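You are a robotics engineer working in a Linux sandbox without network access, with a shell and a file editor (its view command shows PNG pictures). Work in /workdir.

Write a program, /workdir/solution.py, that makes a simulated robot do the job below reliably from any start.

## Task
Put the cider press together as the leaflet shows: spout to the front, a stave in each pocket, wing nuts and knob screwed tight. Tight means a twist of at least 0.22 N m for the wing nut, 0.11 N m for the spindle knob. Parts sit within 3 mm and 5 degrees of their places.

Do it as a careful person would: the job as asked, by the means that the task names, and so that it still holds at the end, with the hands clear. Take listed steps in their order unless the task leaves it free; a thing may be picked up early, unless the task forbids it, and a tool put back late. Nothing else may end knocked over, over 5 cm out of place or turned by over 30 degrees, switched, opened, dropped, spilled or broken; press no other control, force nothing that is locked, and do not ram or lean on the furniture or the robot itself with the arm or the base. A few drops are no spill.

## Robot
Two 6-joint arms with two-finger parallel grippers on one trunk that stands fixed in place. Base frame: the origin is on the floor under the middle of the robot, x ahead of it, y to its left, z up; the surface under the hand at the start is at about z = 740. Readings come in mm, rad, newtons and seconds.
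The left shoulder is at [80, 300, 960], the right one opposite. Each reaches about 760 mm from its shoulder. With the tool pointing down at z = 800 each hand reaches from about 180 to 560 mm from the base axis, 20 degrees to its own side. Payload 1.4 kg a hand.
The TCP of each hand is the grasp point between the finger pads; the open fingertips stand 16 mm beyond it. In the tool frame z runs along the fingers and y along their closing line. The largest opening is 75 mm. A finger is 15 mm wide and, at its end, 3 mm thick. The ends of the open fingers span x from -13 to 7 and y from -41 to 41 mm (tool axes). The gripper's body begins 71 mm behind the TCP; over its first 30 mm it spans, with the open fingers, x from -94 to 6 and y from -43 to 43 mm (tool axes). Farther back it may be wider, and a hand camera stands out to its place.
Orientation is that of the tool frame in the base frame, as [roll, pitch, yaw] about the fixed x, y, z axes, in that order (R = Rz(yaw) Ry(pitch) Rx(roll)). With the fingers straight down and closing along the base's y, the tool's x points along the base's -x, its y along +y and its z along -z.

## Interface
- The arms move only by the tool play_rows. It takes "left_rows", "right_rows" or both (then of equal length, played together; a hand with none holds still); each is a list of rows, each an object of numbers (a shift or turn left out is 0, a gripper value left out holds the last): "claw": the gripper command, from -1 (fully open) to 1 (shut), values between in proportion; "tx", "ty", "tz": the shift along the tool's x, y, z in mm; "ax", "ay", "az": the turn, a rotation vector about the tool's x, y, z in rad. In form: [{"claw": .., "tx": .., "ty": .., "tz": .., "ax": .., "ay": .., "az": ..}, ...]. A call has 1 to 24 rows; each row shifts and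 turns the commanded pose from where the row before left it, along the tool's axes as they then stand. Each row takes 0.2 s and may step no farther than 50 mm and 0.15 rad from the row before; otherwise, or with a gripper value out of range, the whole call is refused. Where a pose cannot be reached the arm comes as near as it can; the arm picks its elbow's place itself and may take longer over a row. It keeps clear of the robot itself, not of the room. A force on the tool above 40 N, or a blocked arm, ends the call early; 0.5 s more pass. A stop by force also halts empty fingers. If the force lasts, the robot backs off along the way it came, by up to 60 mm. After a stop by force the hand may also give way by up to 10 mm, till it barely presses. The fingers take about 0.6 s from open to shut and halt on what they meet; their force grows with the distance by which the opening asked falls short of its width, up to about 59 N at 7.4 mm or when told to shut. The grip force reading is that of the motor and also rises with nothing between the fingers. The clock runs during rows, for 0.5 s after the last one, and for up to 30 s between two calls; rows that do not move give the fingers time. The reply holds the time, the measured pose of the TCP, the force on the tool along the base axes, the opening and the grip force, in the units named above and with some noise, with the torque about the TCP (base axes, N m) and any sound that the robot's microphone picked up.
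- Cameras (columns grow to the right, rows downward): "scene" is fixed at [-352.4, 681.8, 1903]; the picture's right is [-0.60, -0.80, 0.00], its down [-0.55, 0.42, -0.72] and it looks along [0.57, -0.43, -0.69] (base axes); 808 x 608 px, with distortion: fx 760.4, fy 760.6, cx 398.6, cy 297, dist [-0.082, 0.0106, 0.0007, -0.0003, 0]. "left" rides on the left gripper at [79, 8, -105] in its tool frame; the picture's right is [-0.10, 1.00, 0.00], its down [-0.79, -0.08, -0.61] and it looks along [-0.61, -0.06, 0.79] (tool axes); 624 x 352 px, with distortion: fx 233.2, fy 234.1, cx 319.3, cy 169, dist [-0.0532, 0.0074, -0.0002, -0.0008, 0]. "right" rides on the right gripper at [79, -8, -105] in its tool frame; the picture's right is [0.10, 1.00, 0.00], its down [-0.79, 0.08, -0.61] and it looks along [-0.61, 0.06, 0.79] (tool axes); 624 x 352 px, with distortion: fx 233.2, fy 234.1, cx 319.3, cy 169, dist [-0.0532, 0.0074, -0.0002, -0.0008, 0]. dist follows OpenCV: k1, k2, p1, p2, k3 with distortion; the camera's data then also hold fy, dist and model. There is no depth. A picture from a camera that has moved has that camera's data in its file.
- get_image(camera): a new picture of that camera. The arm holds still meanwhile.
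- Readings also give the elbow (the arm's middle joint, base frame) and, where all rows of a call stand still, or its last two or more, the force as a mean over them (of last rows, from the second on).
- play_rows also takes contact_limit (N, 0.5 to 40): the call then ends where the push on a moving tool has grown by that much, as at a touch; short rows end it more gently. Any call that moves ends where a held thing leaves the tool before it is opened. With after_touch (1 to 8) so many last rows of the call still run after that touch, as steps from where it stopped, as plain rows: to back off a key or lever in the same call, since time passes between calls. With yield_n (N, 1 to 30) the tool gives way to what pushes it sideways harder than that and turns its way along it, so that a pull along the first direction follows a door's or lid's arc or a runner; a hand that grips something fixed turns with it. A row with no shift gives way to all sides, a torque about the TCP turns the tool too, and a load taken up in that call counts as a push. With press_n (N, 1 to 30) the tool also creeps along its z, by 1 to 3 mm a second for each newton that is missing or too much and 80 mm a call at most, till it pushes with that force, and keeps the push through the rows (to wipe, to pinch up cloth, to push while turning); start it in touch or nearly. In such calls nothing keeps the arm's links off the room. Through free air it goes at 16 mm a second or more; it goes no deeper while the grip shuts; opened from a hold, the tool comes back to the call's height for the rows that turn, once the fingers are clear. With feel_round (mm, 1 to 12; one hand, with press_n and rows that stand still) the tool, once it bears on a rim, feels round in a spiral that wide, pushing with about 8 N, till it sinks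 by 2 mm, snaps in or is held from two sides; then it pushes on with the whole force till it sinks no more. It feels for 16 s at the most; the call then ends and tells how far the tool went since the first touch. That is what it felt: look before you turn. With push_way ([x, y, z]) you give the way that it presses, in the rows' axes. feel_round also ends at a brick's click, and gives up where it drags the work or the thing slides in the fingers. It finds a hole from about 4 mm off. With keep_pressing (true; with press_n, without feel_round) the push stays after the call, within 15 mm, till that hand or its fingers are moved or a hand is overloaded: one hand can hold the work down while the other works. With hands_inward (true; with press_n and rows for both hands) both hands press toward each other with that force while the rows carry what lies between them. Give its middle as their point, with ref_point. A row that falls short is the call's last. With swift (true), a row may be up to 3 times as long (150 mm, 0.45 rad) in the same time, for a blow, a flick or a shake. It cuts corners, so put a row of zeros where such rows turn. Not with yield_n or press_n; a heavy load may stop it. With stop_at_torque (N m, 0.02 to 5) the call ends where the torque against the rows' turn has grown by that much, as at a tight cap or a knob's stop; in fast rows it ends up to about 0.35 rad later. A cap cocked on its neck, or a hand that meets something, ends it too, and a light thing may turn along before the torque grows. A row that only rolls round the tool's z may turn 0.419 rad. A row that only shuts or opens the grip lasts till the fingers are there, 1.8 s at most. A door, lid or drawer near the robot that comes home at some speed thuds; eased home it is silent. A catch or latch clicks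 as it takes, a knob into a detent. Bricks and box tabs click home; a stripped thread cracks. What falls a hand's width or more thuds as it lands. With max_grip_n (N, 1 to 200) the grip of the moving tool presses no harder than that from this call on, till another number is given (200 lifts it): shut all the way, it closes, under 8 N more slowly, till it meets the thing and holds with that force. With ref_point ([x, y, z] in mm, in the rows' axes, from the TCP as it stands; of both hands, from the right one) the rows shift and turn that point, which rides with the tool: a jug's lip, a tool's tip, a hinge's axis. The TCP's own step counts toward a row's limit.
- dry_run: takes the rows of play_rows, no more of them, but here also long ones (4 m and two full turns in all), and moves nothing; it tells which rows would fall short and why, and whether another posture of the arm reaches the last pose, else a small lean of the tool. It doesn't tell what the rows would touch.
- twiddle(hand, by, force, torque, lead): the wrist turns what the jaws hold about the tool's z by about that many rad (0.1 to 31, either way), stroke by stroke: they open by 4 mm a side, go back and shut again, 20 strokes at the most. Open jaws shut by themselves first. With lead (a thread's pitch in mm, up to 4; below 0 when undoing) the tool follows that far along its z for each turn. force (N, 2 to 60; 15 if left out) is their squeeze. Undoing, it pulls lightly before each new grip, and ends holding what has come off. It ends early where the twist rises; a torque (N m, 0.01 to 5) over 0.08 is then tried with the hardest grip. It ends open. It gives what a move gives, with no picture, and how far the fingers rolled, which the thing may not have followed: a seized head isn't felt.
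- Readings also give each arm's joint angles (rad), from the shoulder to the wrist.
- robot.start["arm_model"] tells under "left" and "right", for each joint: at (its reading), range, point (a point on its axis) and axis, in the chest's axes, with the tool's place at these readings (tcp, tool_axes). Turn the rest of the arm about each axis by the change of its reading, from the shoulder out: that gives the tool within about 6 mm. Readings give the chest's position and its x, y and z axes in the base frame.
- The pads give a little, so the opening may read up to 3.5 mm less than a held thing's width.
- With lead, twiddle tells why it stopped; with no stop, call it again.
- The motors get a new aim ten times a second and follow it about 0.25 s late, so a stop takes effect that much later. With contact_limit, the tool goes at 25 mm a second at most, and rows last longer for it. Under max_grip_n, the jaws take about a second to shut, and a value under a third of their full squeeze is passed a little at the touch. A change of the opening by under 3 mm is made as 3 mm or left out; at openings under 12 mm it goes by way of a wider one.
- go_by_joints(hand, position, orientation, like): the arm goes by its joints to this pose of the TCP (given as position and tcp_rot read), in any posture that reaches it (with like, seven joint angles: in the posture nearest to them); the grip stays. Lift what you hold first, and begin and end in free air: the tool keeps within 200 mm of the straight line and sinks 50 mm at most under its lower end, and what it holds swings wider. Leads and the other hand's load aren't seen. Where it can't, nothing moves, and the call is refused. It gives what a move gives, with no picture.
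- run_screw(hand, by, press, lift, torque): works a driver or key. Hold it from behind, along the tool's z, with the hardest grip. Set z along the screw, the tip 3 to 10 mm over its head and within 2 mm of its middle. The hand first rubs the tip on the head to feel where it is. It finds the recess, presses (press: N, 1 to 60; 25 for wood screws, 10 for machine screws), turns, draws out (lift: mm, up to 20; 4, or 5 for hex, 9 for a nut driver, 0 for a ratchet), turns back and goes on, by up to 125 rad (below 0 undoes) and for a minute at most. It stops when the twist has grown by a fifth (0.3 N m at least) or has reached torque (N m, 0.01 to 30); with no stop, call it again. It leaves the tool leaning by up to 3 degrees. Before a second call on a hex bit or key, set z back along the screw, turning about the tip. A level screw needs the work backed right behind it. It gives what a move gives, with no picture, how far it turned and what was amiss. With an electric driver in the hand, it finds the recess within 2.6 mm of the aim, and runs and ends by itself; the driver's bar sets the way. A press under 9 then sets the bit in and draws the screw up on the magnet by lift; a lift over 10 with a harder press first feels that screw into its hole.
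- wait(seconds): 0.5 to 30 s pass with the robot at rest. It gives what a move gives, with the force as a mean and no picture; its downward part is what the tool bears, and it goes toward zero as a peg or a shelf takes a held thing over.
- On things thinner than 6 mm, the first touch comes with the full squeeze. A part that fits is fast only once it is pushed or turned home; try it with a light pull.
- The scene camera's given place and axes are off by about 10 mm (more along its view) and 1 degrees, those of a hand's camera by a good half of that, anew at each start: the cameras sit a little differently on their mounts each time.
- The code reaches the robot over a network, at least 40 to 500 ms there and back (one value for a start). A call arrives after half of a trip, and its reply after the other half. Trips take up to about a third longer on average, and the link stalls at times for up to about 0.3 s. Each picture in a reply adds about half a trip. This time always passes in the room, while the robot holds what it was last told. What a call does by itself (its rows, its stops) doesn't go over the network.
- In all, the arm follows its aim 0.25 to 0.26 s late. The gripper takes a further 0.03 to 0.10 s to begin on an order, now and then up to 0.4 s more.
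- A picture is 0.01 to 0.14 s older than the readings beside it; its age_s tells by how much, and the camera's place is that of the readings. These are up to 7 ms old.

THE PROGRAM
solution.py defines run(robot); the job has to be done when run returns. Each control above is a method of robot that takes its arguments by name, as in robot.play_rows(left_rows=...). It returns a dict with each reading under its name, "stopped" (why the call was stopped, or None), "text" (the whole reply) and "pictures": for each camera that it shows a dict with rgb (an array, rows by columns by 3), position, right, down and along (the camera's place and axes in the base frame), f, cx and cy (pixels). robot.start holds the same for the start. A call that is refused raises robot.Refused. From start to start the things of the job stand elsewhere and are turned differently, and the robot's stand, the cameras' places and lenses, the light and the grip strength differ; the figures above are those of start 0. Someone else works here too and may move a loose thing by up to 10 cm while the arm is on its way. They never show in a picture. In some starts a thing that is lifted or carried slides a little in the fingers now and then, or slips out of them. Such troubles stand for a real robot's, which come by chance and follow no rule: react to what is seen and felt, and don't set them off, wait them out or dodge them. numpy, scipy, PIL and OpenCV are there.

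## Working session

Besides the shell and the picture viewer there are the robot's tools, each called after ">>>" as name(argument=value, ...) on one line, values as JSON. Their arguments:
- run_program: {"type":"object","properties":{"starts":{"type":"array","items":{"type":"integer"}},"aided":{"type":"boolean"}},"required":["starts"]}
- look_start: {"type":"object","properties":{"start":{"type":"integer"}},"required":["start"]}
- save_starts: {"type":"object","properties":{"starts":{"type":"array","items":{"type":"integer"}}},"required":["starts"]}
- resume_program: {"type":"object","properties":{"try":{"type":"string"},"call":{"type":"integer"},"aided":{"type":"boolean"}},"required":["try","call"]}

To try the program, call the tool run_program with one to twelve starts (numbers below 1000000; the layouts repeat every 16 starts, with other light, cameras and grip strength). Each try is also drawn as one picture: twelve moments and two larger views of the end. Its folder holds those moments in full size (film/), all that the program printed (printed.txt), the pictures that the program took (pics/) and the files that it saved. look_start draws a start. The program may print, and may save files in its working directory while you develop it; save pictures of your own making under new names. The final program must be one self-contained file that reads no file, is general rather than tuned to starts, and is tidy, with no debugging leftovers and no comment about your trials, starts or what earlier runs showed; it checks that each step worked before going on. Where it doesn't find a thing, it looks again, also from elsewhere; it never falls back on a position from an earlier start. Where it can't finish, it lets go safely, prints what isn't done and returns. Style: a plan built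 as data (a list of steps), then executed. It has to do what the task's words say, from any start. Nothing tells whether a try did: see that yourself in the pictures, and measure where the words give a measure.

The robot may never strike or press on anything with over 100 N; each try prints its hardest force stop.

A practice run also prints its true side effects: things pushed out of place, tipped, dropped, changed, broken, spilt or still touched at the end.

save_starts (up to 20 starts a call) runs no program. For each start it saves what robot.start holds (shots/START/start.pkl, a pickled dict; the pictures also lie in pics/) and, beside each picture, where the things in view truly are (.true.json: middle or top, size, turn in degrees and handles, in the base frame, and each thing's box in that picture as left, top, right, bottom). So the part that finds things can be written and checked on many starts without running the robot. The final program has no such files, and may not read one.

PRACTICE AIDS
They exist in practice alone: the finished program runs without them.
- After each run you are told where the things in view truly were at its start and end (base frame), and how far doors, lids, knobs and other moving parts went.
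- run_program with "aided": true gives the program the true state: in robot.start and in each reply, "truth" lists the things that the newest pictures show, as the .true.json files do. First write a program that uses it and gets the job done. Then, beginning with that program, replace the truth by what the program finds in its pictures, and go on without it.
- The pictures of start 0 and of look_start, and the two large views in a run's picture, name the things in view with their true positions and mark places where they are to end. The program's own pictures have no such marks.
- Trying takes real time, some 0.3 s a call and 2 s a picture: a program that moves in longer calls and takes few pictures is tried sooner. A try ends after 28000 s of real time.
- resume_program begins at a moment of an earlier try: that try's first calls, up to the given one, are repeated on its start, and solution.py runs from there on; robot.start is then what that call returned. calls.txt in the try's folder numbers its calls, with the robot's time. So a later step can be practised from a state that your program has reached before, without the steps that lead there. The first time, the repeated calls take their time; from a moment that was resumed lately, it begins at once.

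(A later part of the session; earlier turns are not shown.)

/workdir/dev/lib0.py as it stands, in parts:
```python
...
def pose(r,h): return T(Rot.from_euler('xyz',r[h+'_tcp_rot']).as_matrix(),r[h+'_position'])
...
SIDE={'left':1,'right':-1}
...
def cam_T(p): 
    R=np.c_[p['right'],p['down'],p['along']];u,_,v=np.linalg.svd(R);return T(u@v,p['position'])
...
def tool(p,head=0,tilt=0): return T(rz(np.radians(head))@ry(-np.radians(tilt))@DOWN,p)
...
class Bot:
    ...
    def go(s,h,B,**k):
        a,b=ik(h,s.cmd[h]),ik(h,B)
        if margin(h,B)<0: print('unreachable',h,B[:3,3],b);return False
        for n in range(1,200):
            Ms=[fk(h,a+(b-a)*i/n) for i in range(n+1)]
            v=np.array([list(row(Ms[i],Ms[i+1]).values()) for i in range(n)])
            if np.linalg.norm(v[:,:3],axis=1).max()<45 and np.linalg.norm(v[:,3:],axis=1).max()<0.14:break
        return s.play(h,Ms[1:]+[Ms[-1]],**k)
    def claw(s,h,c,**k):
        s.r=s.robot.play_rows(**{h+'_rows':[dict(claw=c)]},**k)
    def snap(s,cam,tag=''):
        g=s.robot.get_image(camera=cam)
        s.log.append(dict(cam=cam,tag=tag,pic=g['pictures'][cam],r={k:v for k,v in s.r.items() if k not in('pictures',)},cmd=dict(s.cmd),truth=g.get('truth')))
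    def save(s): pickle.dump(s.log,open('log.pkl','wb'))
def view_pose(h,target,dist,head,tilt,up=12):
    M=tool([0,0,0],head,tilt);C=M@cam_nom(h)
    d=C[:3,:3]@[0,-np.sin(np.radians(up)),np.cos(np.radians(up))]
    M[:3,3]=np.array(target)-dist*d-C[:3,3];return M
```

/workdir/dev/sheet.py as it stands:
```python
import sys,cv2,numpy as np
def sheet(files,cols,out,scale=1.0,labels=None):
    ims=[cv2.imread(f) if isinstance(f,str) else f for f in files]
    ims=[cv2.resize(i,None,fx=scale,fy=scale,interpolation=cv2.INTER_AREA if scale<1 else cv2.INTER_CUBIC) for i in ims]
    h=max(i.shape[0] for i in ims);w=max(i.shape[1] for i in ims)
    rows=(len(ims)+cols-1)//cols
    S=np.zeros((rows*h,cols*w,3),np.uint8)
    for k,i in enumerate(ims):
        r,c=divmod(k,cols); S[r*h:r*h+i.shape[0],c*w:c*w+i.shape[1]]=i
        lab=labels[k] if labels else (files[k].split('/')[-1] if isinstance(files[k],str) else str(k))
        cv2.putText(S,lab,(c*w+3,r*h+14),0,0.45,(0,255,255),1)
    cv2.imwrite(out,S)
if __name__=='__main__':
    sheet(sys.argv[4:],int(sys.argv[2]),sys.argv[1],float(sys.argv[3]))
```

View /workdir/view/b.png

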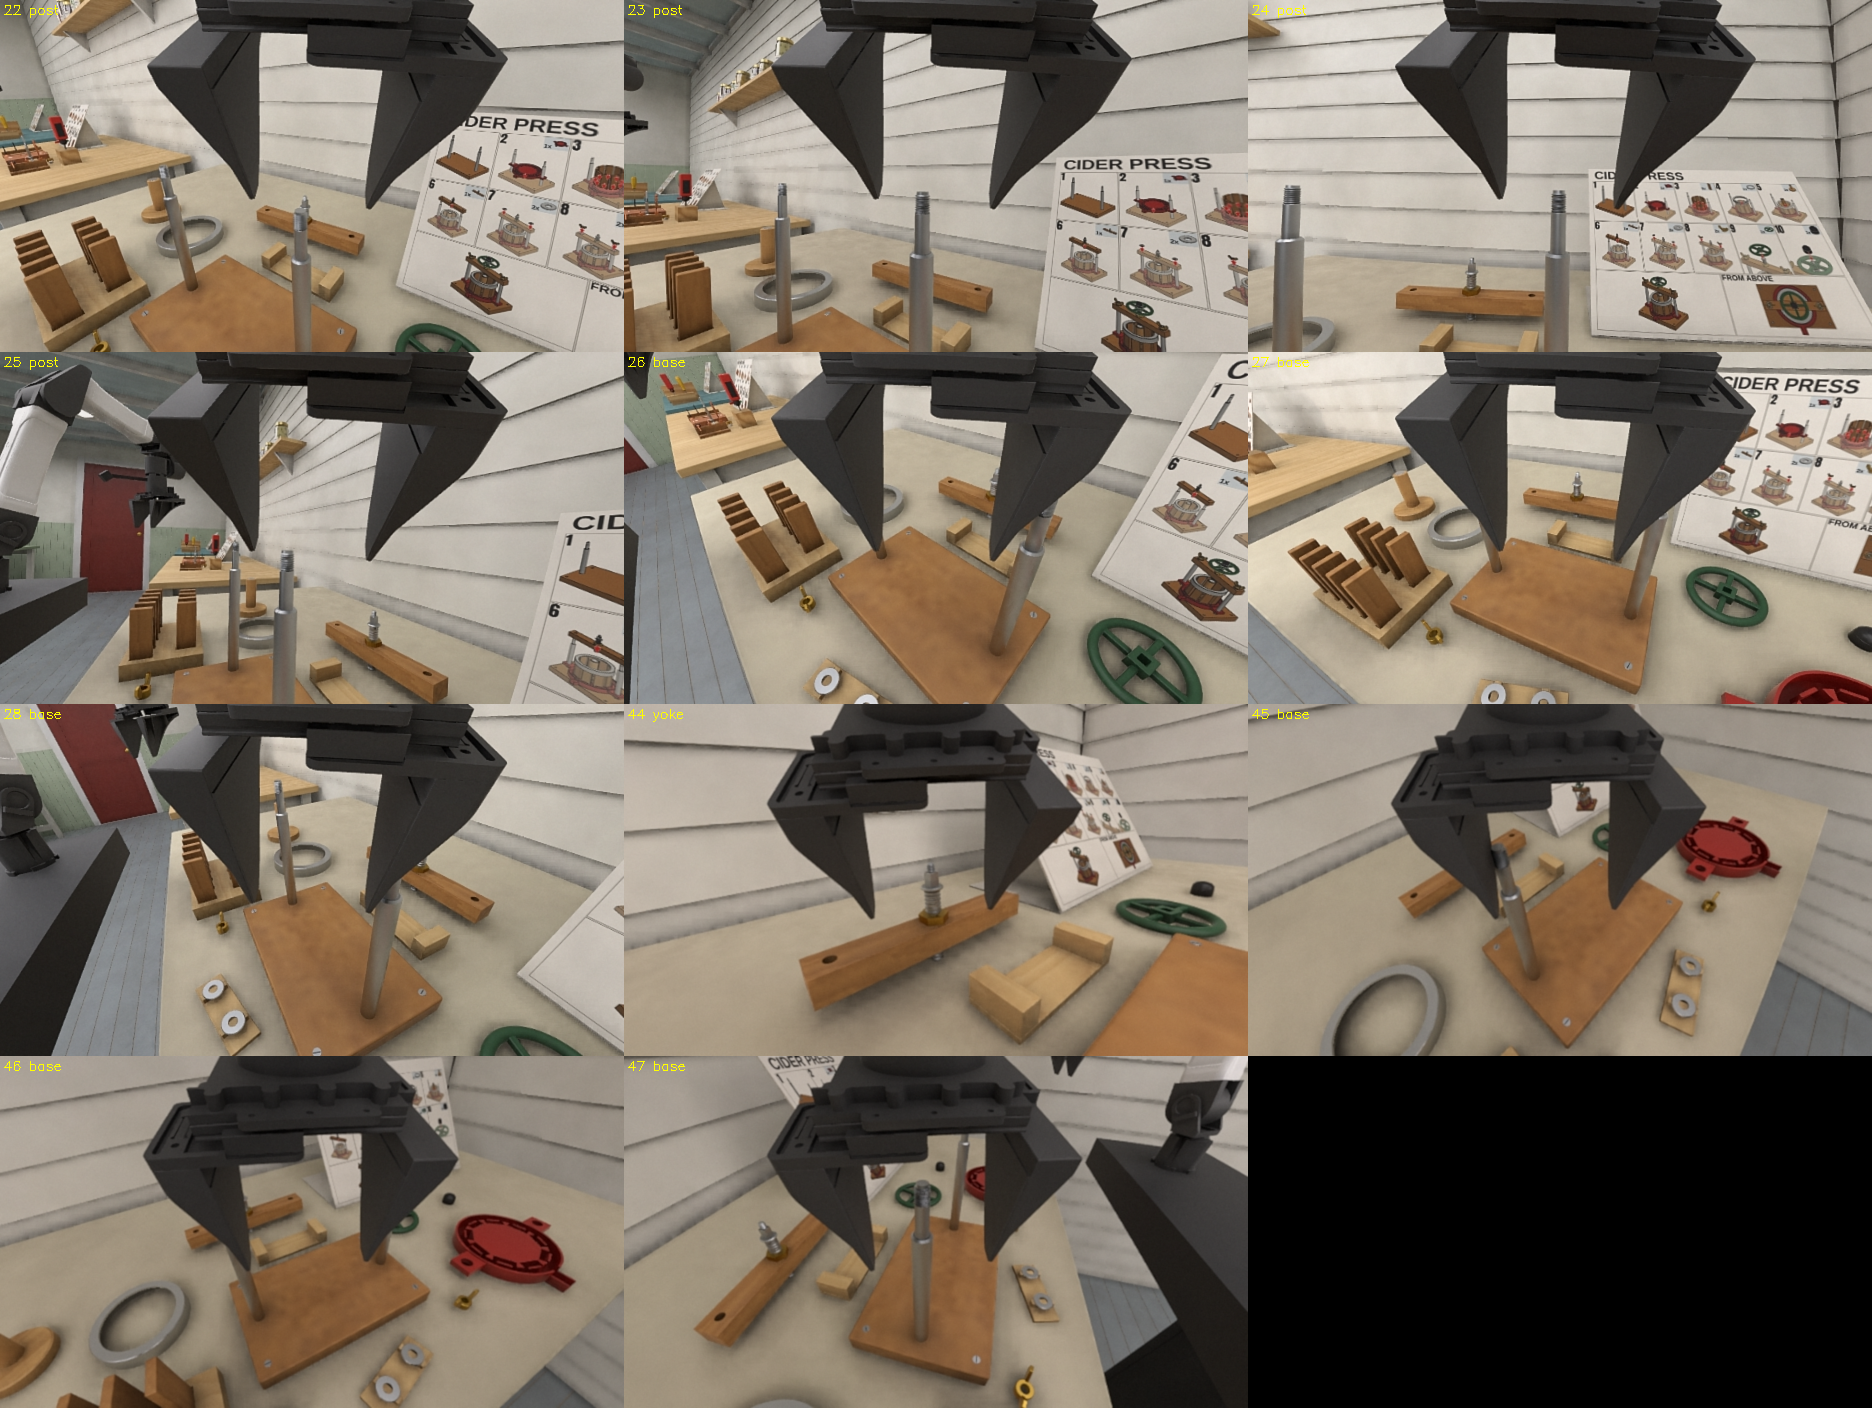

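View /workdir/view/a.png

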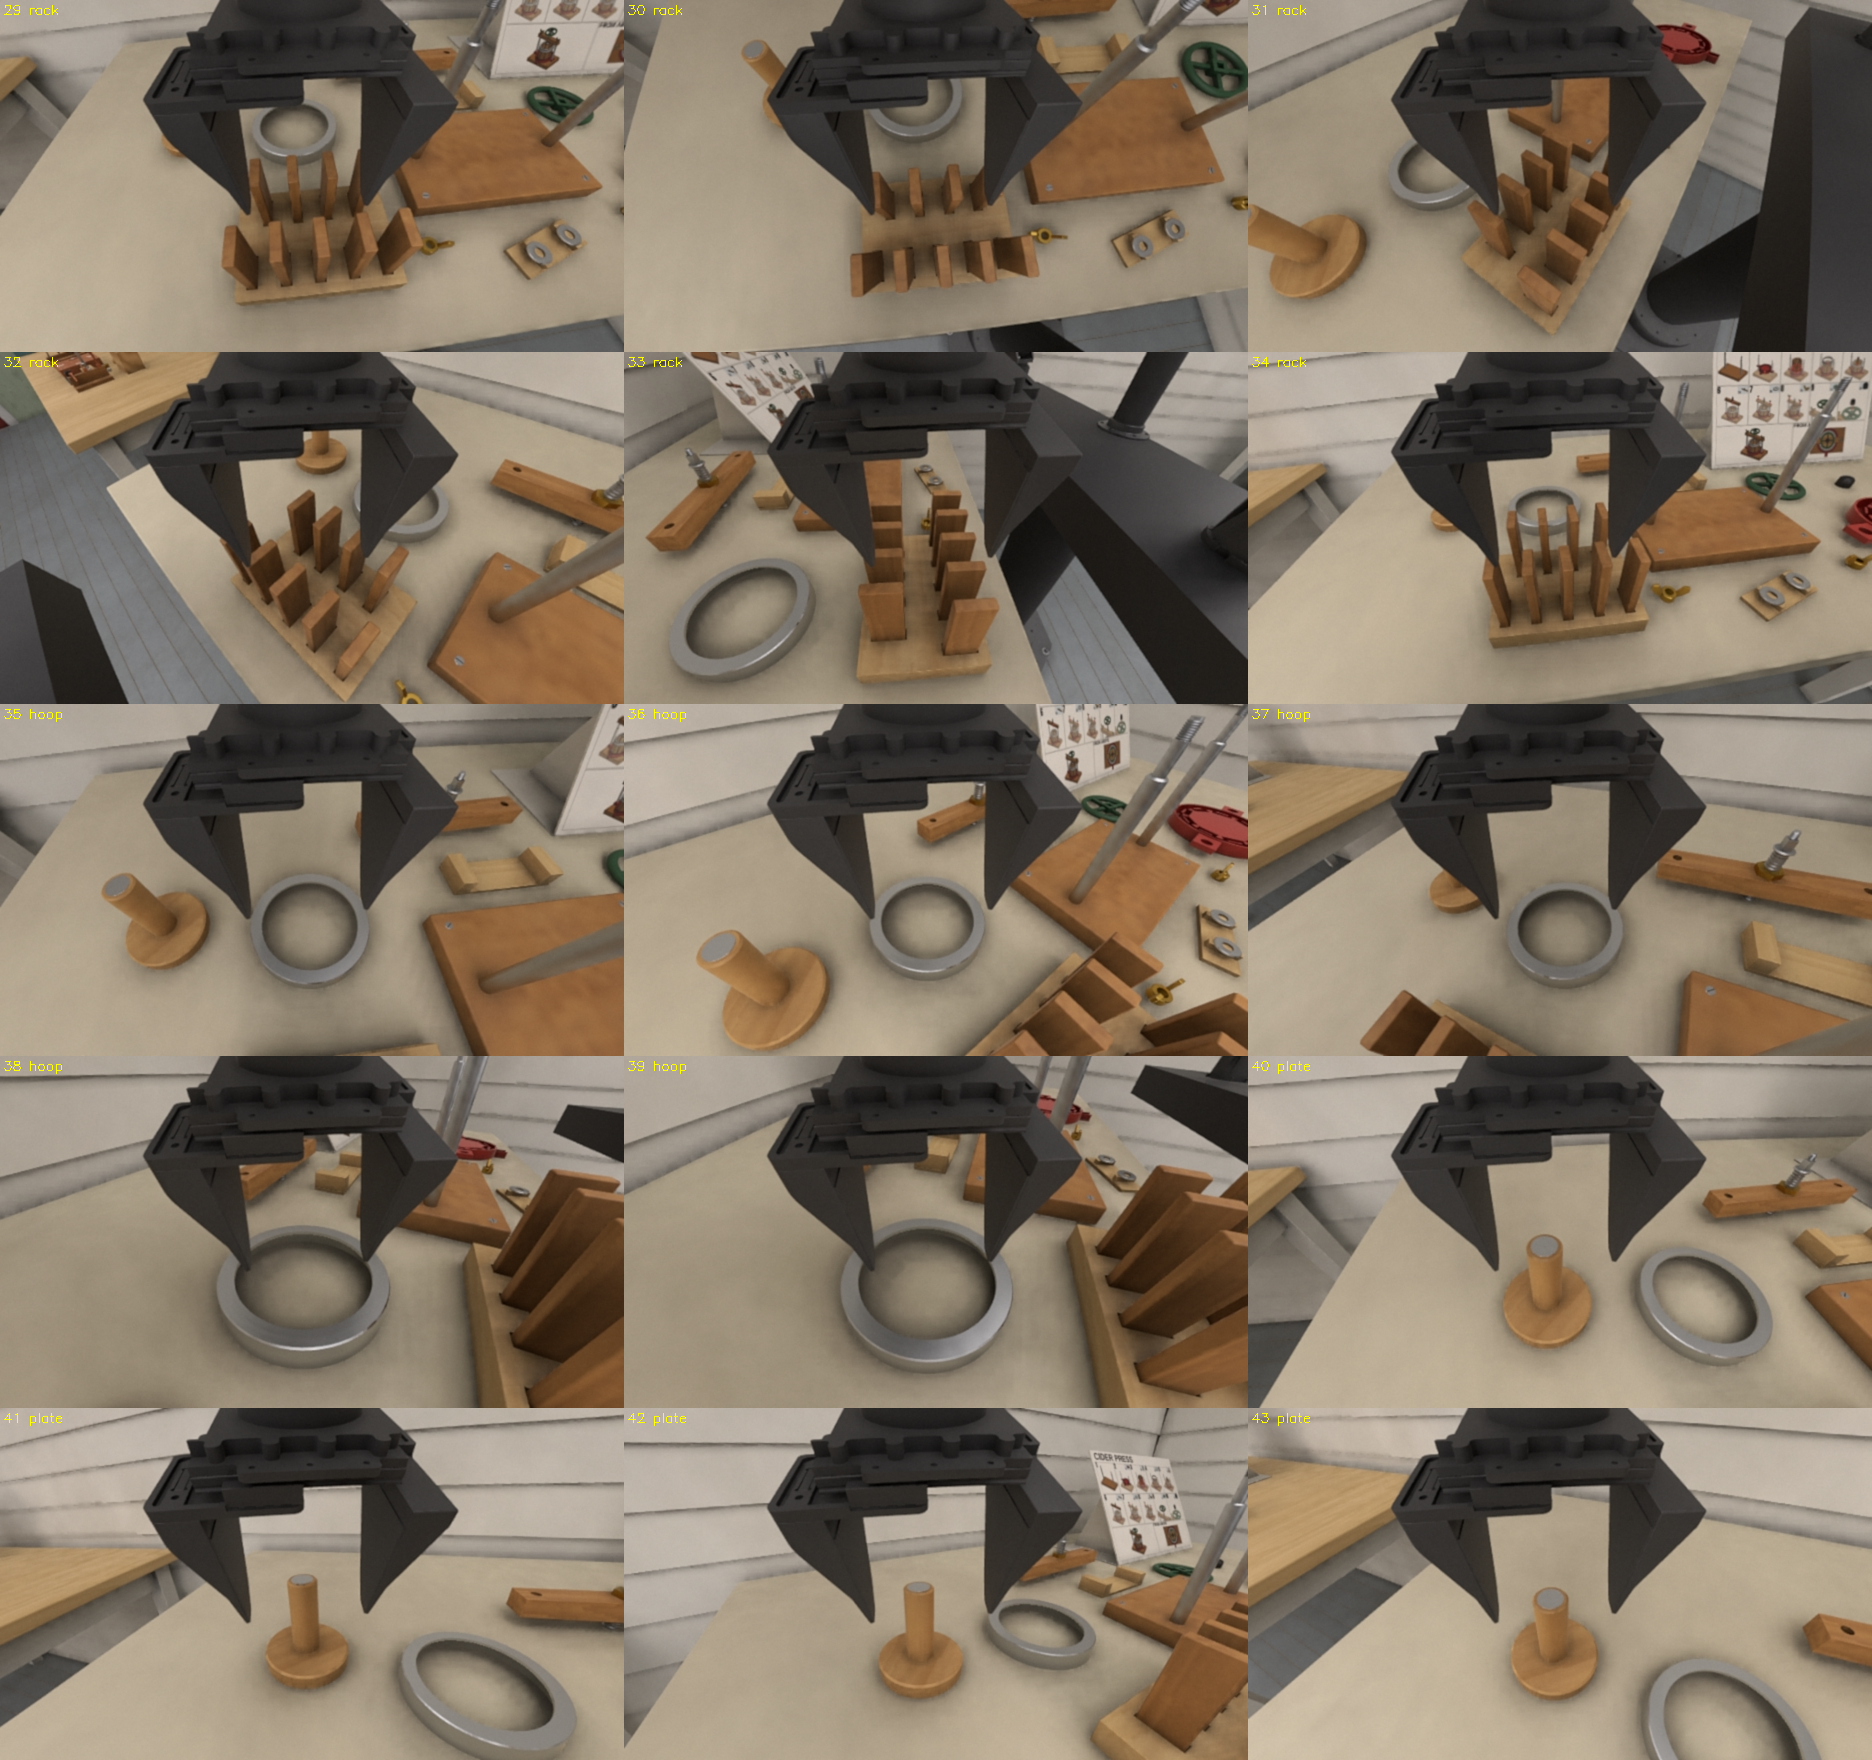

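```bash
cd /workdir; cat > solution.py <<'E'
import sys
sys.path.insert(0,'/workdir/dev')
from lib0 import *
def run(robot):
    b=Bot(robot)
    b.go('left',tool([300,300,950],0,0))
    P=np.array([330,60,900.])
    b.go('right',view_pose('right',P+[0,0,70],300,60,60,up=14))
    for hd in (-150,-120,-75,-30,15,60):
        if not b.go('left',tool(P,hd,0)):continue
        c=(tool(P,hd,0)@[-20,0,-75,1])[:3]
        b.go('right',view_pose('right',c,250,60,62,up=12)); b.snap('right','grip%d'%hd)
        b.go('right',view_pose('right',P+[0,0,70],300,60,60,up=14))
    b.go('left',tool(P,-30,0));b.claw('left',1);b.go('right',view_pose('right',P+[0,0,50],230,60,62,up=12));b.snap('right','gripc')
    b.go('right',view_pose('right',P+[0,0,70],300,60,60,up=14))
    b.go('left',tool(P,-120,0));b.go('right',view_pose('right',P+[0,0,50],230,60,62,up=12));b.snap('right','gripc')
    b.go('right',view_pose('right',P+[0,0,100],380,60,70,up=10));b.snap('right','far');b.snap('scene','far')
    b.go('left',tool(P,-30,0));b.snap('right','far');b.snap('scene','far')
    b.go('left',tool([300,400,1000],0,60));b.go('right',tool([300,-400,1000],0,60))
    for c in (-1,-0.5,0,0.5,0.8,1):
        b.r=robot.play_rows(left_rows=[dict(claw=c)],right_rows=[dict(claw=c)]);b.snap('left','claw');b.snap('right','claw')
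        print(c,b.r['left_grip_width'],b.r['right_grip_width'],b.r['left_grasp_force'],b.r['time_s'])
    b.save()
E
```

```text
(no output)
```

>>> run_program(starts=[5])

```text
start 5: the program ran to its end; ended at 72 s after 60 calls; force stops 0; side effects: none; picture: runs/005_start5/film.png
truly, at the start (base frame, mm): juice pan middle [506.0, -291.0, 752.0], turned -73.0 degrees; oak stave middle [440.0, 420.0, 796.0], turned -82.0 degrees; oak stave middle [445.0, 386.0, 796.0], turned -82.0 degrees; oak stave middle [450.0, 352.0, 796.0], turned -82.0 degrees; oak stave middle [455.0, 319.0, 796.0], turned -82.0 degrees; oak stave middle [460.0, 285.0, 796.0], turned -82.0 degrees; oak stave middle [507.0, 412.0, 796.0], turned -82.0 degrees; oak stave middle [512.0, 379.0, 796.0], turned -82.0 degrees; oak stave middle [517.0, 345.0, 796.0], turned -82.0 degrees; oak stave middle [522.0, 312.0, 796.0], turned -82.0 degrees; basket hoop middle [747.0, 327.0, 750.0], turned -85.0 degrees; pressing plate middle [801.0, 493.0, 790.0], turned -81.0 degrees; press yoke middle [754.0, 185.0, 792.0], turned 176.0 degrees; post washer middle [452.0, 77.0, 755.0], turned -81.0 degrees; post washer middle [460.0, 26.0, 755.0], turned -81.0 degrees; hand wheel middle [732.0, -147.0, 746.0], turned -62.0 degrees
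truly, at the end (base frame, mm): juice pan middle [506.0, -291.0, 752.0], turned -73.0 degrees; oak stave middle [440.0, 420.0, 796.0], turned -82.0 degrees; oak stave middle [445.0, 386.0, 796.0], turned -82.0 degrees; oak stave middle [450.0, 352.0, 796.0], turned -82.0 degrees; oak stave middle [455.0, 319.0, 796.0], turned -82.0 degrees; oak stave middle [460.0, 285.0, 796.0], turned -82.0 degrees; oak stave middle [507.0, 412.0, 796.0], turned -82.0 degrees; oak stave middle [512.0, 379.0, 796.0], turned -82.0 degrees; oak stave middle [517.0, 345.0, 796.0], turned -82.0 degrees; oak stave middle [522.0, 312.0, 796.0], turned -82.0 degrees; basket hoop middle [747.0, 327.0, 750.0], turned -85.0 degrees; pressing plate middle [801.0, 493.0, 790.0], turned -81.0 degrees; press yoke middle [754.0, 185.0, 792.0], turned 176.0 degrees; post washer middle [452.0, 77.0, 755.0], turned -81.0 degrees; post washer middle [460.0, 26.0, 755.0], turned -81.0 degrees; hand wheel middle [732.0, -147.0, 746.0], turned -62.0 degrees
-1 74.8 75.0 0.0 62.6
-0.5 55.9 56.1 0.0 64.5
0 37.8 38.1 0.0 66.2
0.5 18.9 18.9 0.0 67.9
0.8 7.7 7.9 0.1 69.5
1 0.0 0.0 45.2 71.2
```

>>> save_starts(starts=[16,17,18,19,20,21,22,23,24,25,26,27,28,29,30,31,32,33,34,35])

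```text
shots/16: start.pkl, pics/000_scene.true.json, pics/000_right.true.json, pics/000_left.true.json
shots/17: start.pkl, pics/000_scene.true.json, pics/000_right.true.json, pics/000_left.true.json
shots/18: start.pkl, pics/000_scene.true.json, pics/000_right.true.json, pics/000_left.true.json
shots/19: start.pkl, pics/000_scene.true.json, pics/000_right.true.json, pics/000_left.true.json
shots/20: start.pkl, pics/000_scene.true.json, pics/000_right.true.json, pics/000_left.true.json
shots/21: start.pkl, pics/000_scene.true.json, pics/000_right.true.json, pics/000_left.true.json
shots/22: start.pkl, pics/000_scene.true.json, pics/000_right.true.json, pics/000_left.true.json
shots/23: start.pkl, pics/000_scene.true.json, pics/000_right.true.json, pics/000_left.true.json
shots/24: start.pkl, pics/000_scene.true.json, pics/000_right.true.json, pics/000_left.true.json
shots/25: start.pkl, pics/000_scene.true.json, pics/000_right.true.json, pics/000_left.true.json
shots/26: start.pkl, pics/000_scene.true.json, pics/000_right.true.json, pics/000_left.true.json
shots/27: start.pkl, pics/000_scene.true.json, pics/000_right.true.json, pics/000_left.true.json
shots/28: start.pkl, pics/000_scene.true.json, pics/000_right.true.json, pics/000_left.true.json
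shots/29: start.pkl, pics/000_scene.true.json, pics/000_right.true.json, pics/000_left.true.json
shots/30: start.pkl, pics/000_scene.true.json, pics/000_right.true.json, pics/000_left.true.json
shots/31: start.pkl, pics/000_scene.true.json, pics/000_right.true.json, pics/000_left.true.json
shots/32: start.pkl, pics/000_scene.true.json, pics/000_right.true.json, pics/000_left.true.json
shots/33: start.pkl, pics/000_scene.true.json, pics/000_right.true.json, pics/000_left.true.json
shots/34: start.pkl, pics/000_scene.true.json, pics/000_right.true.json, pics/000_left.true.json
shots/35: start.pkl, pics/000_scene.true.json, pics/000_right.true.json, pics/000_left.true.json
```

>>> save_starts(starts=[36,37,38,39,40,41,42,43,44,45,46,47,48,49,50,51,52,53,54,55])

```text
shots/36: start.pkl, pics/000_scene.true.json, pics/000_right.true.json, pics/000_left.true.json
shots/37: start.pkl, pics/000_scene.true.json, pics/000_right.true.json, pics/000_left.true.json
shots/38: start.pkl, pics/000_scene.true.json, pics/000_right.true.json, pics/000_left.true.json
shots/39: start.pkl, pics/000_scene.true.json, pics/000_right.true.json, pics/000_left.true.json
shots/40: start.pkl, pics/000_scene.true.json, pics/000_right.true.json, pics/000_left.true.json
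shots/41: start.pkl, pics/000_scene.true.json, pics/000_right.true.json, pics/000_left.true.json
shots/42: start.pkl, pics/000_scene.true.json, pics/000_right.true.json, pics/000_left.true.json
shots/43: start.pkl, pics/000_scene.true.json, pics/000_right.true.json, pics/000_left.true.json
shots/44: start.pkl, pics/000_scene.true.json, pics/000_right.true.json, pics/000_left.true.json
shots/45: start.pkl, pics/000_scene.true.json, pics/000_right.true.json, pics/000_left.true.json
shots/46: start.pkl, pics/000_scene.true.json, pics/000_right.true.json, pics/000_left.true.json
shots/47: start.pkl, pics/000_scene.true.json, pics/000_right.true.json, pics/000_left.true.json
shots/48: start.pkl, pics/000_scene.true.json, pics/000_right.true.json, pics/000_left.true.json
shots/49: start.pkl, pics/000_scene.true.json, pics/000_right.true.json, pics/000_left.true.json
shots/50: start.pkl, pics/000_scene.true.json, pics/000_right.true.json, pics/000_left.true.json
shots/51: start.pkl, pics/000_scene.true.json, pics/000_right.true.json, pics/000_left.true.json
shots/52: start.pkl, pics/000_scene.true.json, pics/000_right.true.json, pics/000_left.true.json
shots/53: start.pkl, pics/000_scene.true.json, pics/000_right.true.json, pics/000_left.true.json
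shots/54: start.pkl, pics/000_scene.true.json, pics/000_right.true.json, pics/000_left.true.json
shots/55: start.pkl, pics/000_scene.true.json, pics/000_right.true.json, pics/000_left.true.json
```

```bash
cd /workdir; python3 - <<'E'
import sys,pickle,cv2,numpy as np
sys.path.insert(0,'dev')
from sheet import sheet
L=pickle.load(open('runs/005_start5/log.pkl','rb'))
ims=[];lab=[]
for i,e in enumerate(L):
    if e['tag'].startswith('grip') or e['tag']=='far' and e['cam']=='right':
        im=e['pic']['rgb'][::-1,::-1,::-1][:,100:524]
        ims.append((255*(im/255.)**0.6).astype('u1'));lab.append(f"{i} {e['tag']}")
sheet(ims,4,'view/a.png',1.15,lab)
from lib0 import *
for s in range(0,56,5):
    d=pickle.load(open(f'shots/{s}/start.pkl','rb'))
    print(s,[( (np.linalg.inv(pose(d,h))@cam_T(d['pictures'][h]))[:3,3].round(1),[d['pictures'][h][k] for k in ('f','fy','cx','cy')],d['pictures'][h]['dist'][:2]) for h in SIDE])
E
```

```text
0 [(array([  79.2,    8.1, -105.5]), [233.2, 234.1, 319.3, 169.0], array([-0.0532,  0.0074])), (array([  80.8,   -7.3, -104.9]), [233.2, 234.1, 319.3, 169.0], array([-0.0532,  0.0074]))]
5 [(array([  79. ,    7.7, -105.1]), [233.2, 234.1, 319.3, 169.0], array([-0.0532,  0.0074])), (array([  78.5,   -7.1, -104.9]), [233.2, 234.1, 319.3, 169.0], array([-0.0532,  0.0074]))]
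10 [(array([  78.8,    7.8, -105.1]), [233.2, 234.1, 319.3, 169.0], array([-0.0532,  0.0074])), (array([  78.7,   -6.9, -104.9]), [233.2, 234.1, 319.3, 169.0], array([-0.0532,  0.0074]))]
15 [(array([  79.2,    7.7, -105. ]), [233.2, 234.1, 319.3, 169.0], array([-0.0532,  0.0074])), (array([  78.6,   -8.7, -105.3]), [233.2, 234.1, 319.3, 169.0], array([-0.0532,  0.0074]))]
20 [(array([  79. ,    8. , -105.3]), [233.2, 234.1, 319.3, 169.0], array([-0.0532,  0.0074])), (array([  80.2,   -6.9, -105. ]), [233.2, 234.1, 319.3, 169.0], array([-0.0532,  0.0074]))]
25 [(array([  79. ,    7.9, -105.2]), [233.2, 234.1, 319.3, 169.0], array([-0.0532,  0.0074])), (array([  79.4,   -6.9, -104.7]), [233.2, 234.1, 319.3, 169.0], array([-0.0532,  0.0074]))]
30 [(array([  79.1,    7.7, -105.3]), [233.2, 234.1, 319.3, 169.0], array([-0.0532,  0.0074])), (array([  78.6,   -7. , -104.6]), [233.2, 234.1, 319.3, 169.0], array([-0.0532,  0.0074]))]
35 [(array([  79.5,    7.6, -105.2]), [233.2, 234.1, 319.3, 169.0], array([-0.0532,  0.0074])), (array([  79.5,   -8.7, -104.7]), [233.2, 234.1, 319.3, 169.0], array([-0.0532,  0.0074]))]
40 [(array([  79.1,    7.3, -105.3]), [233.2, 234.1, 319.3, 169.0], array([-0.0532,  0.0074])), (array([  77.9,   -8.6, -105. ]), [233.2, 234.1, 319.3, 169.0], array([-0.0532,  0.0074]))]
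45 [(array([  78.9,    7.5, -105.3]), [233.2, 234.1, 319.3, 169.0], array([-0.0532,  0.0074])), (array([  77.8,   -8.6, -104.8]), [233.2, 234.1, 319.3, 169.0], array([-0.0532,  0.0074]))]
50 [(array([  78.7,    7.4, -105. ]), [233.2, 234.1, 319.3, 169.0], array([-0.0532,  0.0074])), (array([  78.6,   -7. , -104.9]), [233.2, 234.1, 319.3, 169.0], array([-0.0532,  0.0074]))]
55 [(array([  79.6,    7.7, -105.1]), [233.2, 234.1, 319.3, 169.0], array([-0.0532,  0.0074])), (array([  80.3,   -8. , -104.7]), [233.2, 234.1, 319.3, 169.0], array([-0.0532,  0.0074]))]
```

View /workdir/view/a.png

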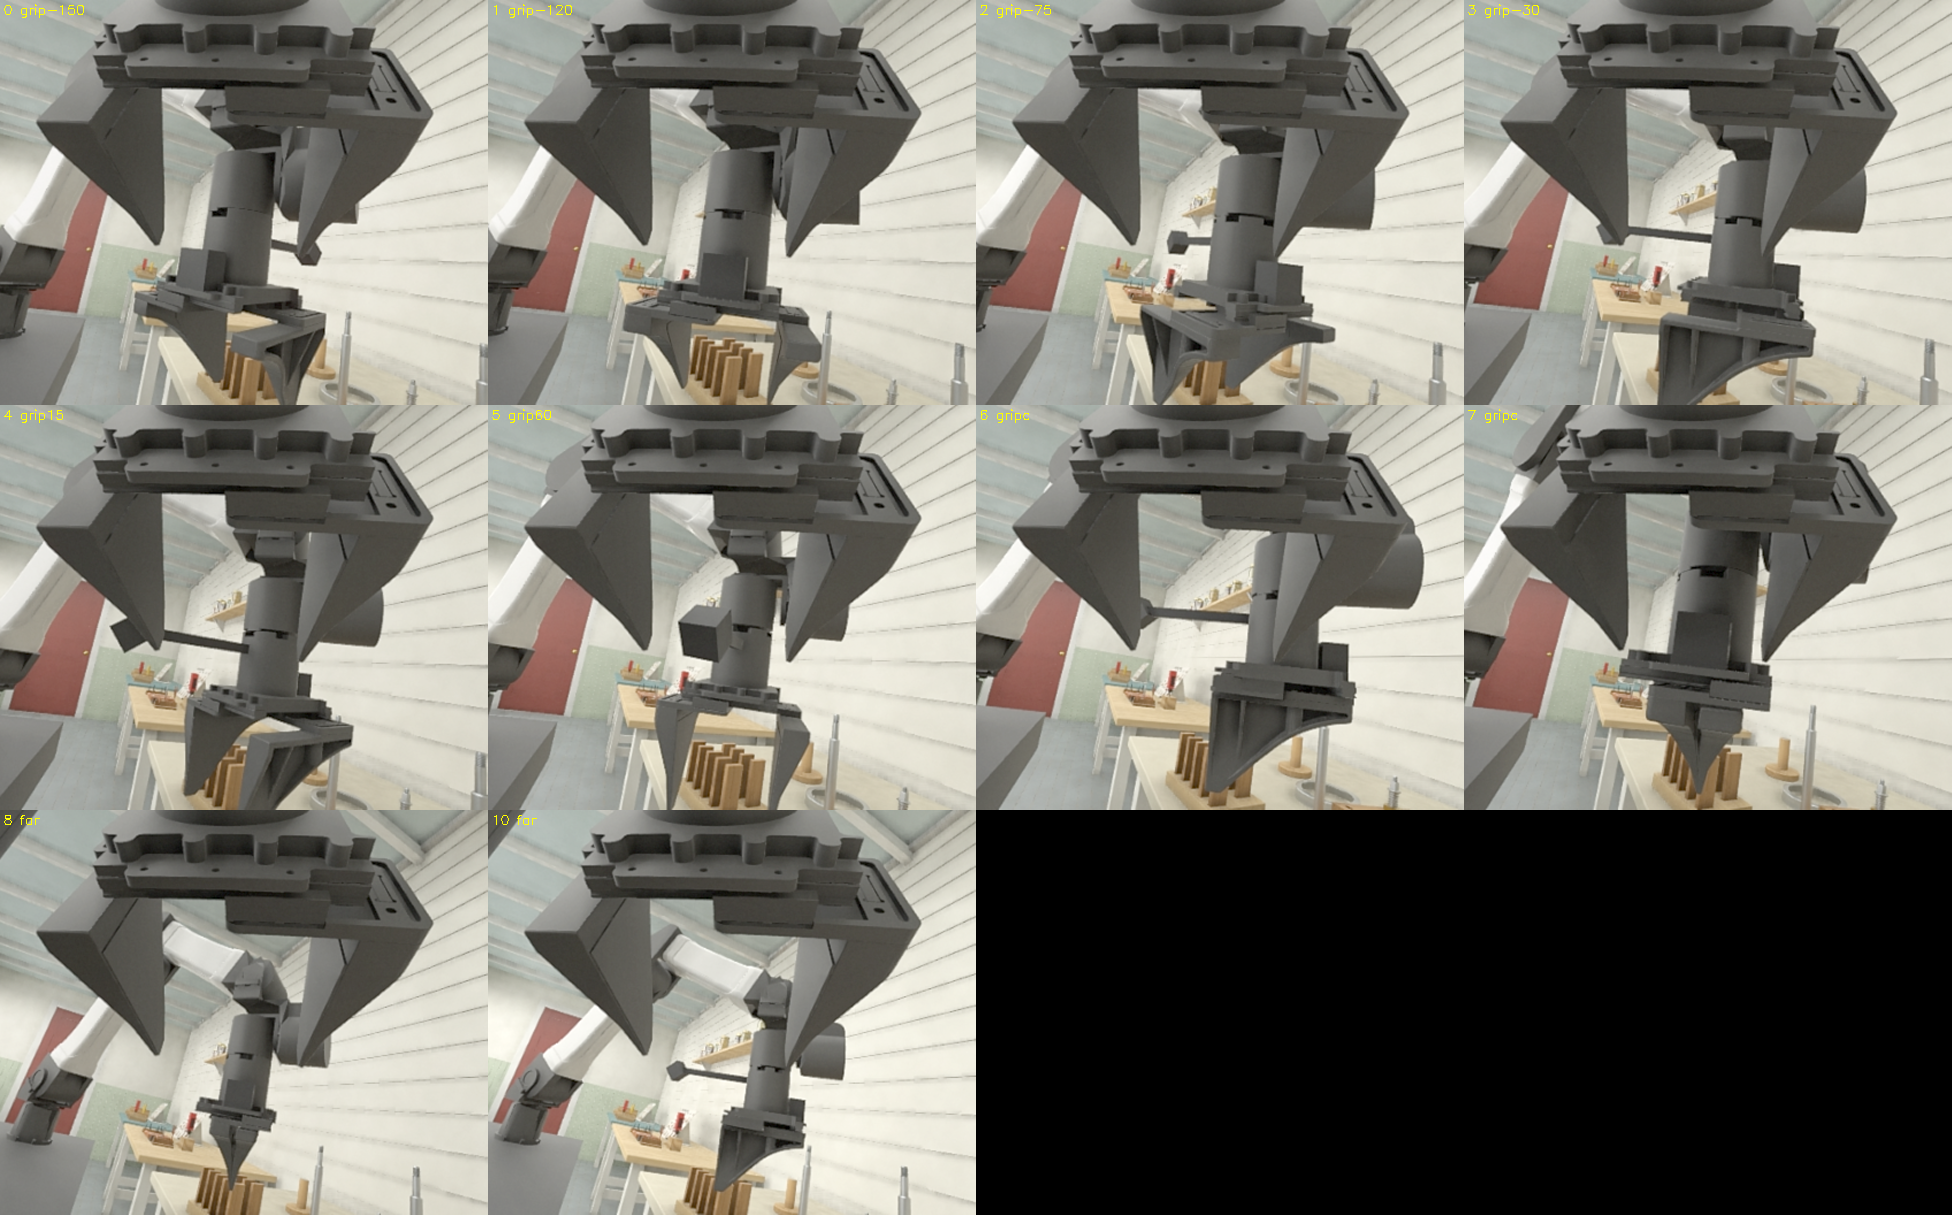

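```bash
cd /workdir; cat > dev/zoom.py <<'E'
import cv2,numpy as np
def zoom(rgb,x0,y0,x1,y1,k,gamma=1.0,grid=20,gain=1):
    im=rgb[y0:y1,x0:x1,::-1].astype('f4')/255
    im=(np.clip(im*gain,0,1)**gamma*255)
    im=cv2.resize(im,None,fx=k,fy=k,interpolation=cv2.INTER_CUBIC).clip(0,255).astype('u1')
    if grid:
        for x in range((x0//grid+1)*grid,x1,grid):
            u=int((x-x0+.5)*k);cv2.putText(im,str(x),(u-12,10),0,0.35,(0,0,255),1)
            for y in range((y0//grid+1)*grid,y1,grid):
                v=int((y-y0+.5)*k);cv2.circle(im,(u,v),1,(0,0,255),-1)
        for y in range((y0//grid+1)*grid,y1,grid): cv2.putText(im,str(y),(0,int((y-y0+.5)*k)+4),0,0.35,(0,0,255),1)
    return im
E
python3 - <<'E'
import sys,pickle,cv2,numpy as np
sys.path.insert(0,'dev')
from zoom import zoom
from sheet import sheet
L=pickle.load(open('runs/005_start5/log.pkl','rb'))
print([(i,e['cam']) for i,e in enumerate(L) if e['tag']=='claw'])
cv2.imwrite('view/a.png',zoom(L[13]['pic']['rgb'],130,120,510,352,4,0.7,gain=2.0))
sheet([zoom(L[i]['pic']['rgb'][::-1,::-1],190,130,440,352,3.5,0.7,gain=2) for i in (6,7)],2,'view/b.png')
E
```

```text
[(12, 'left'), (13, 'right'), (14, 'left'), (15, 'right'), (16, 'left'), (17, 'right'), (18, 'left'), (19, 'right'), (20, 'left'), (21, 'right'), (22, 'left'), (23, 'right')]
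```

View /workdir/view/a.png

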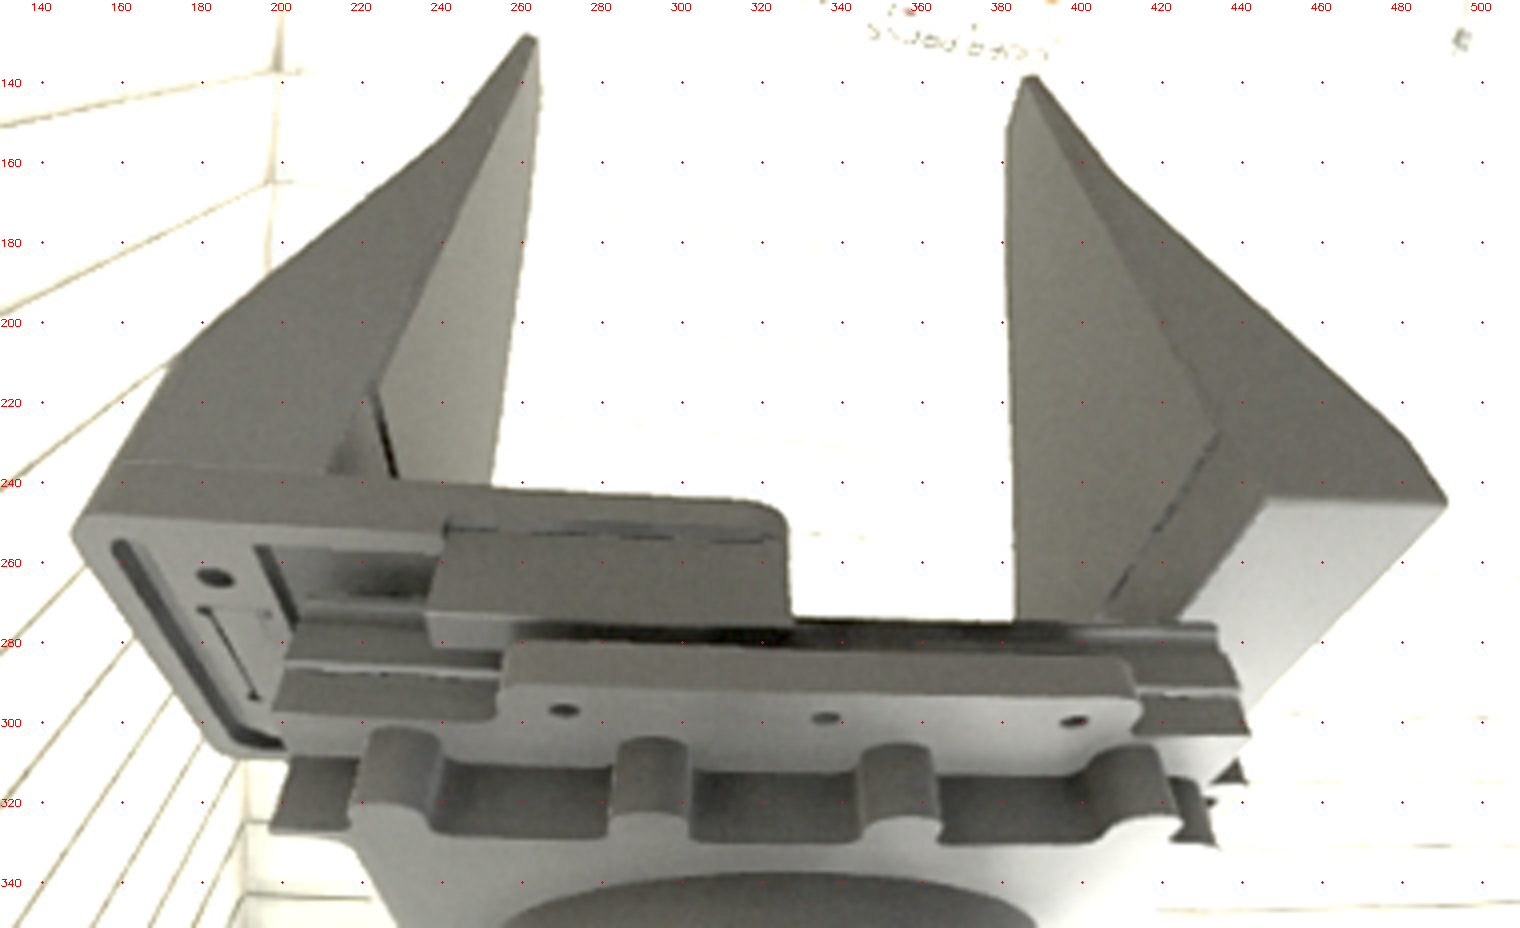

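View /workdir/view/b.png

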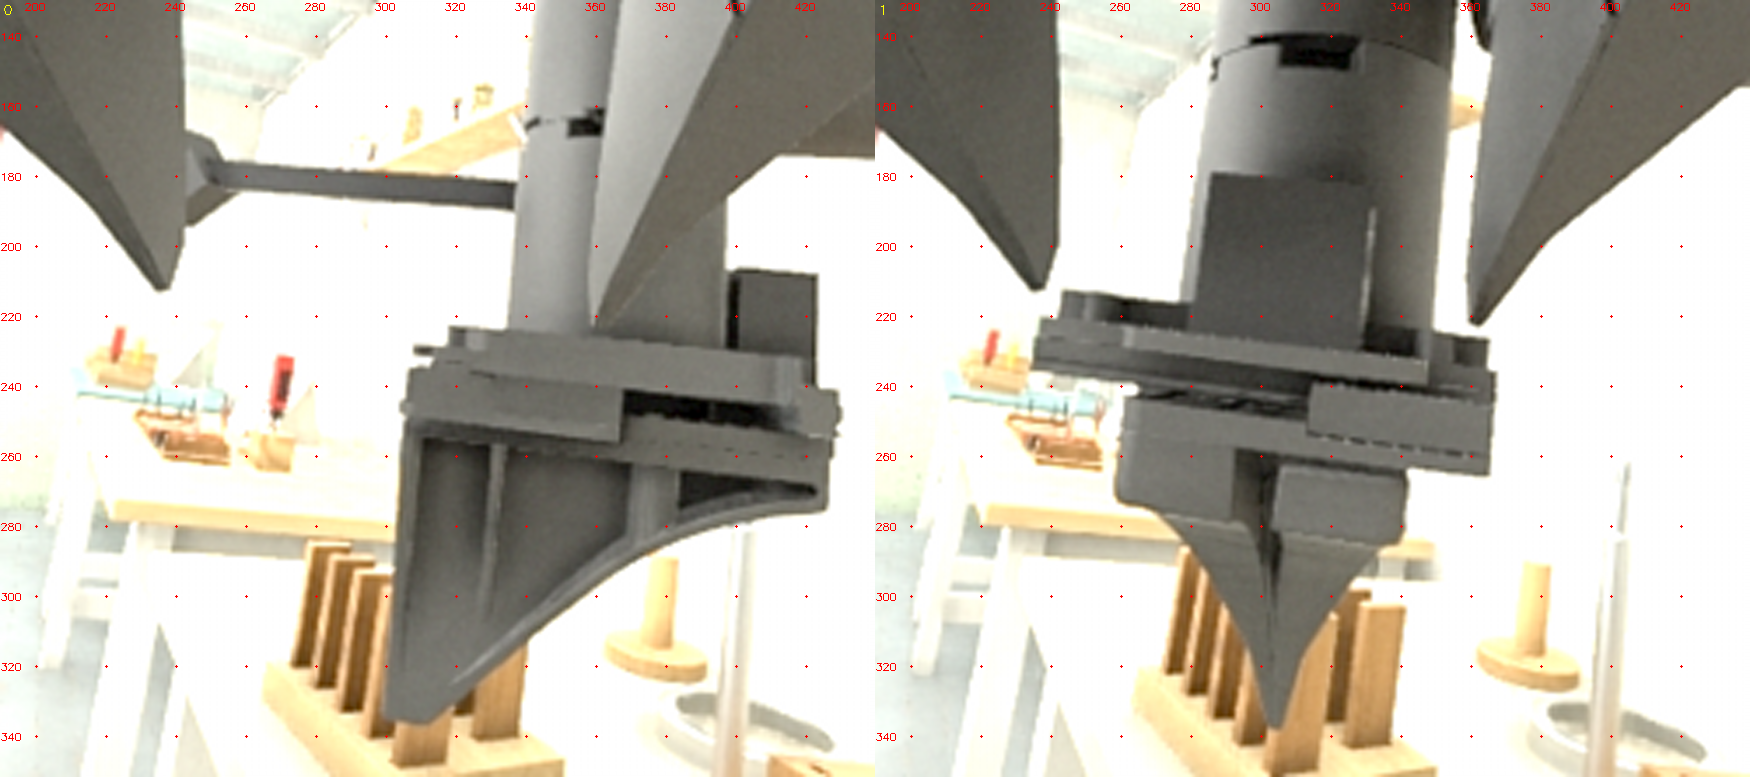

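```bash
cd /workdir; python3 - <<'E'
import sys,pickle,cv2,numpy as np
sys.path.insert(0,'dev')
from zoom import zoom
from sheet import sheet
L=pickle.load(open('runs/004_start10/log.pkl','rb'))
def Z(i,x,y,w,h,k,g=0.8,gain=1.3): return zoom(L[i]['pic']['rgb'][::-1,::-1],x,y,x+w,y+h,k,g,0,gain)
sheet([Z(1,200,122,230,230,4,0.7,1.6),Z(5,190,122,230,230,4,0.7,1.6)],2,'view/a.png')
sheet([Z(17,255,210,90,90,5),Z(18,250,190,90,90,5),Z(19,245,180,90,90,5),Z(17,50,225,90,90,5),Z(18,110,140,90,90,5),Z(15,275,200,90,90,5,0.6,2),Z(12,268,175,90,90,5,0.6,2),Z(13,260,180,90,90,5,0.6,2),Z(10,30,55,90,110,4),Z(13,45,85,90,100,4.5),Z(20,534,30,90,90,5),Z(23,255,180,90,90,5)],4,'view/b.png')
E
```

```text
(no output)
```

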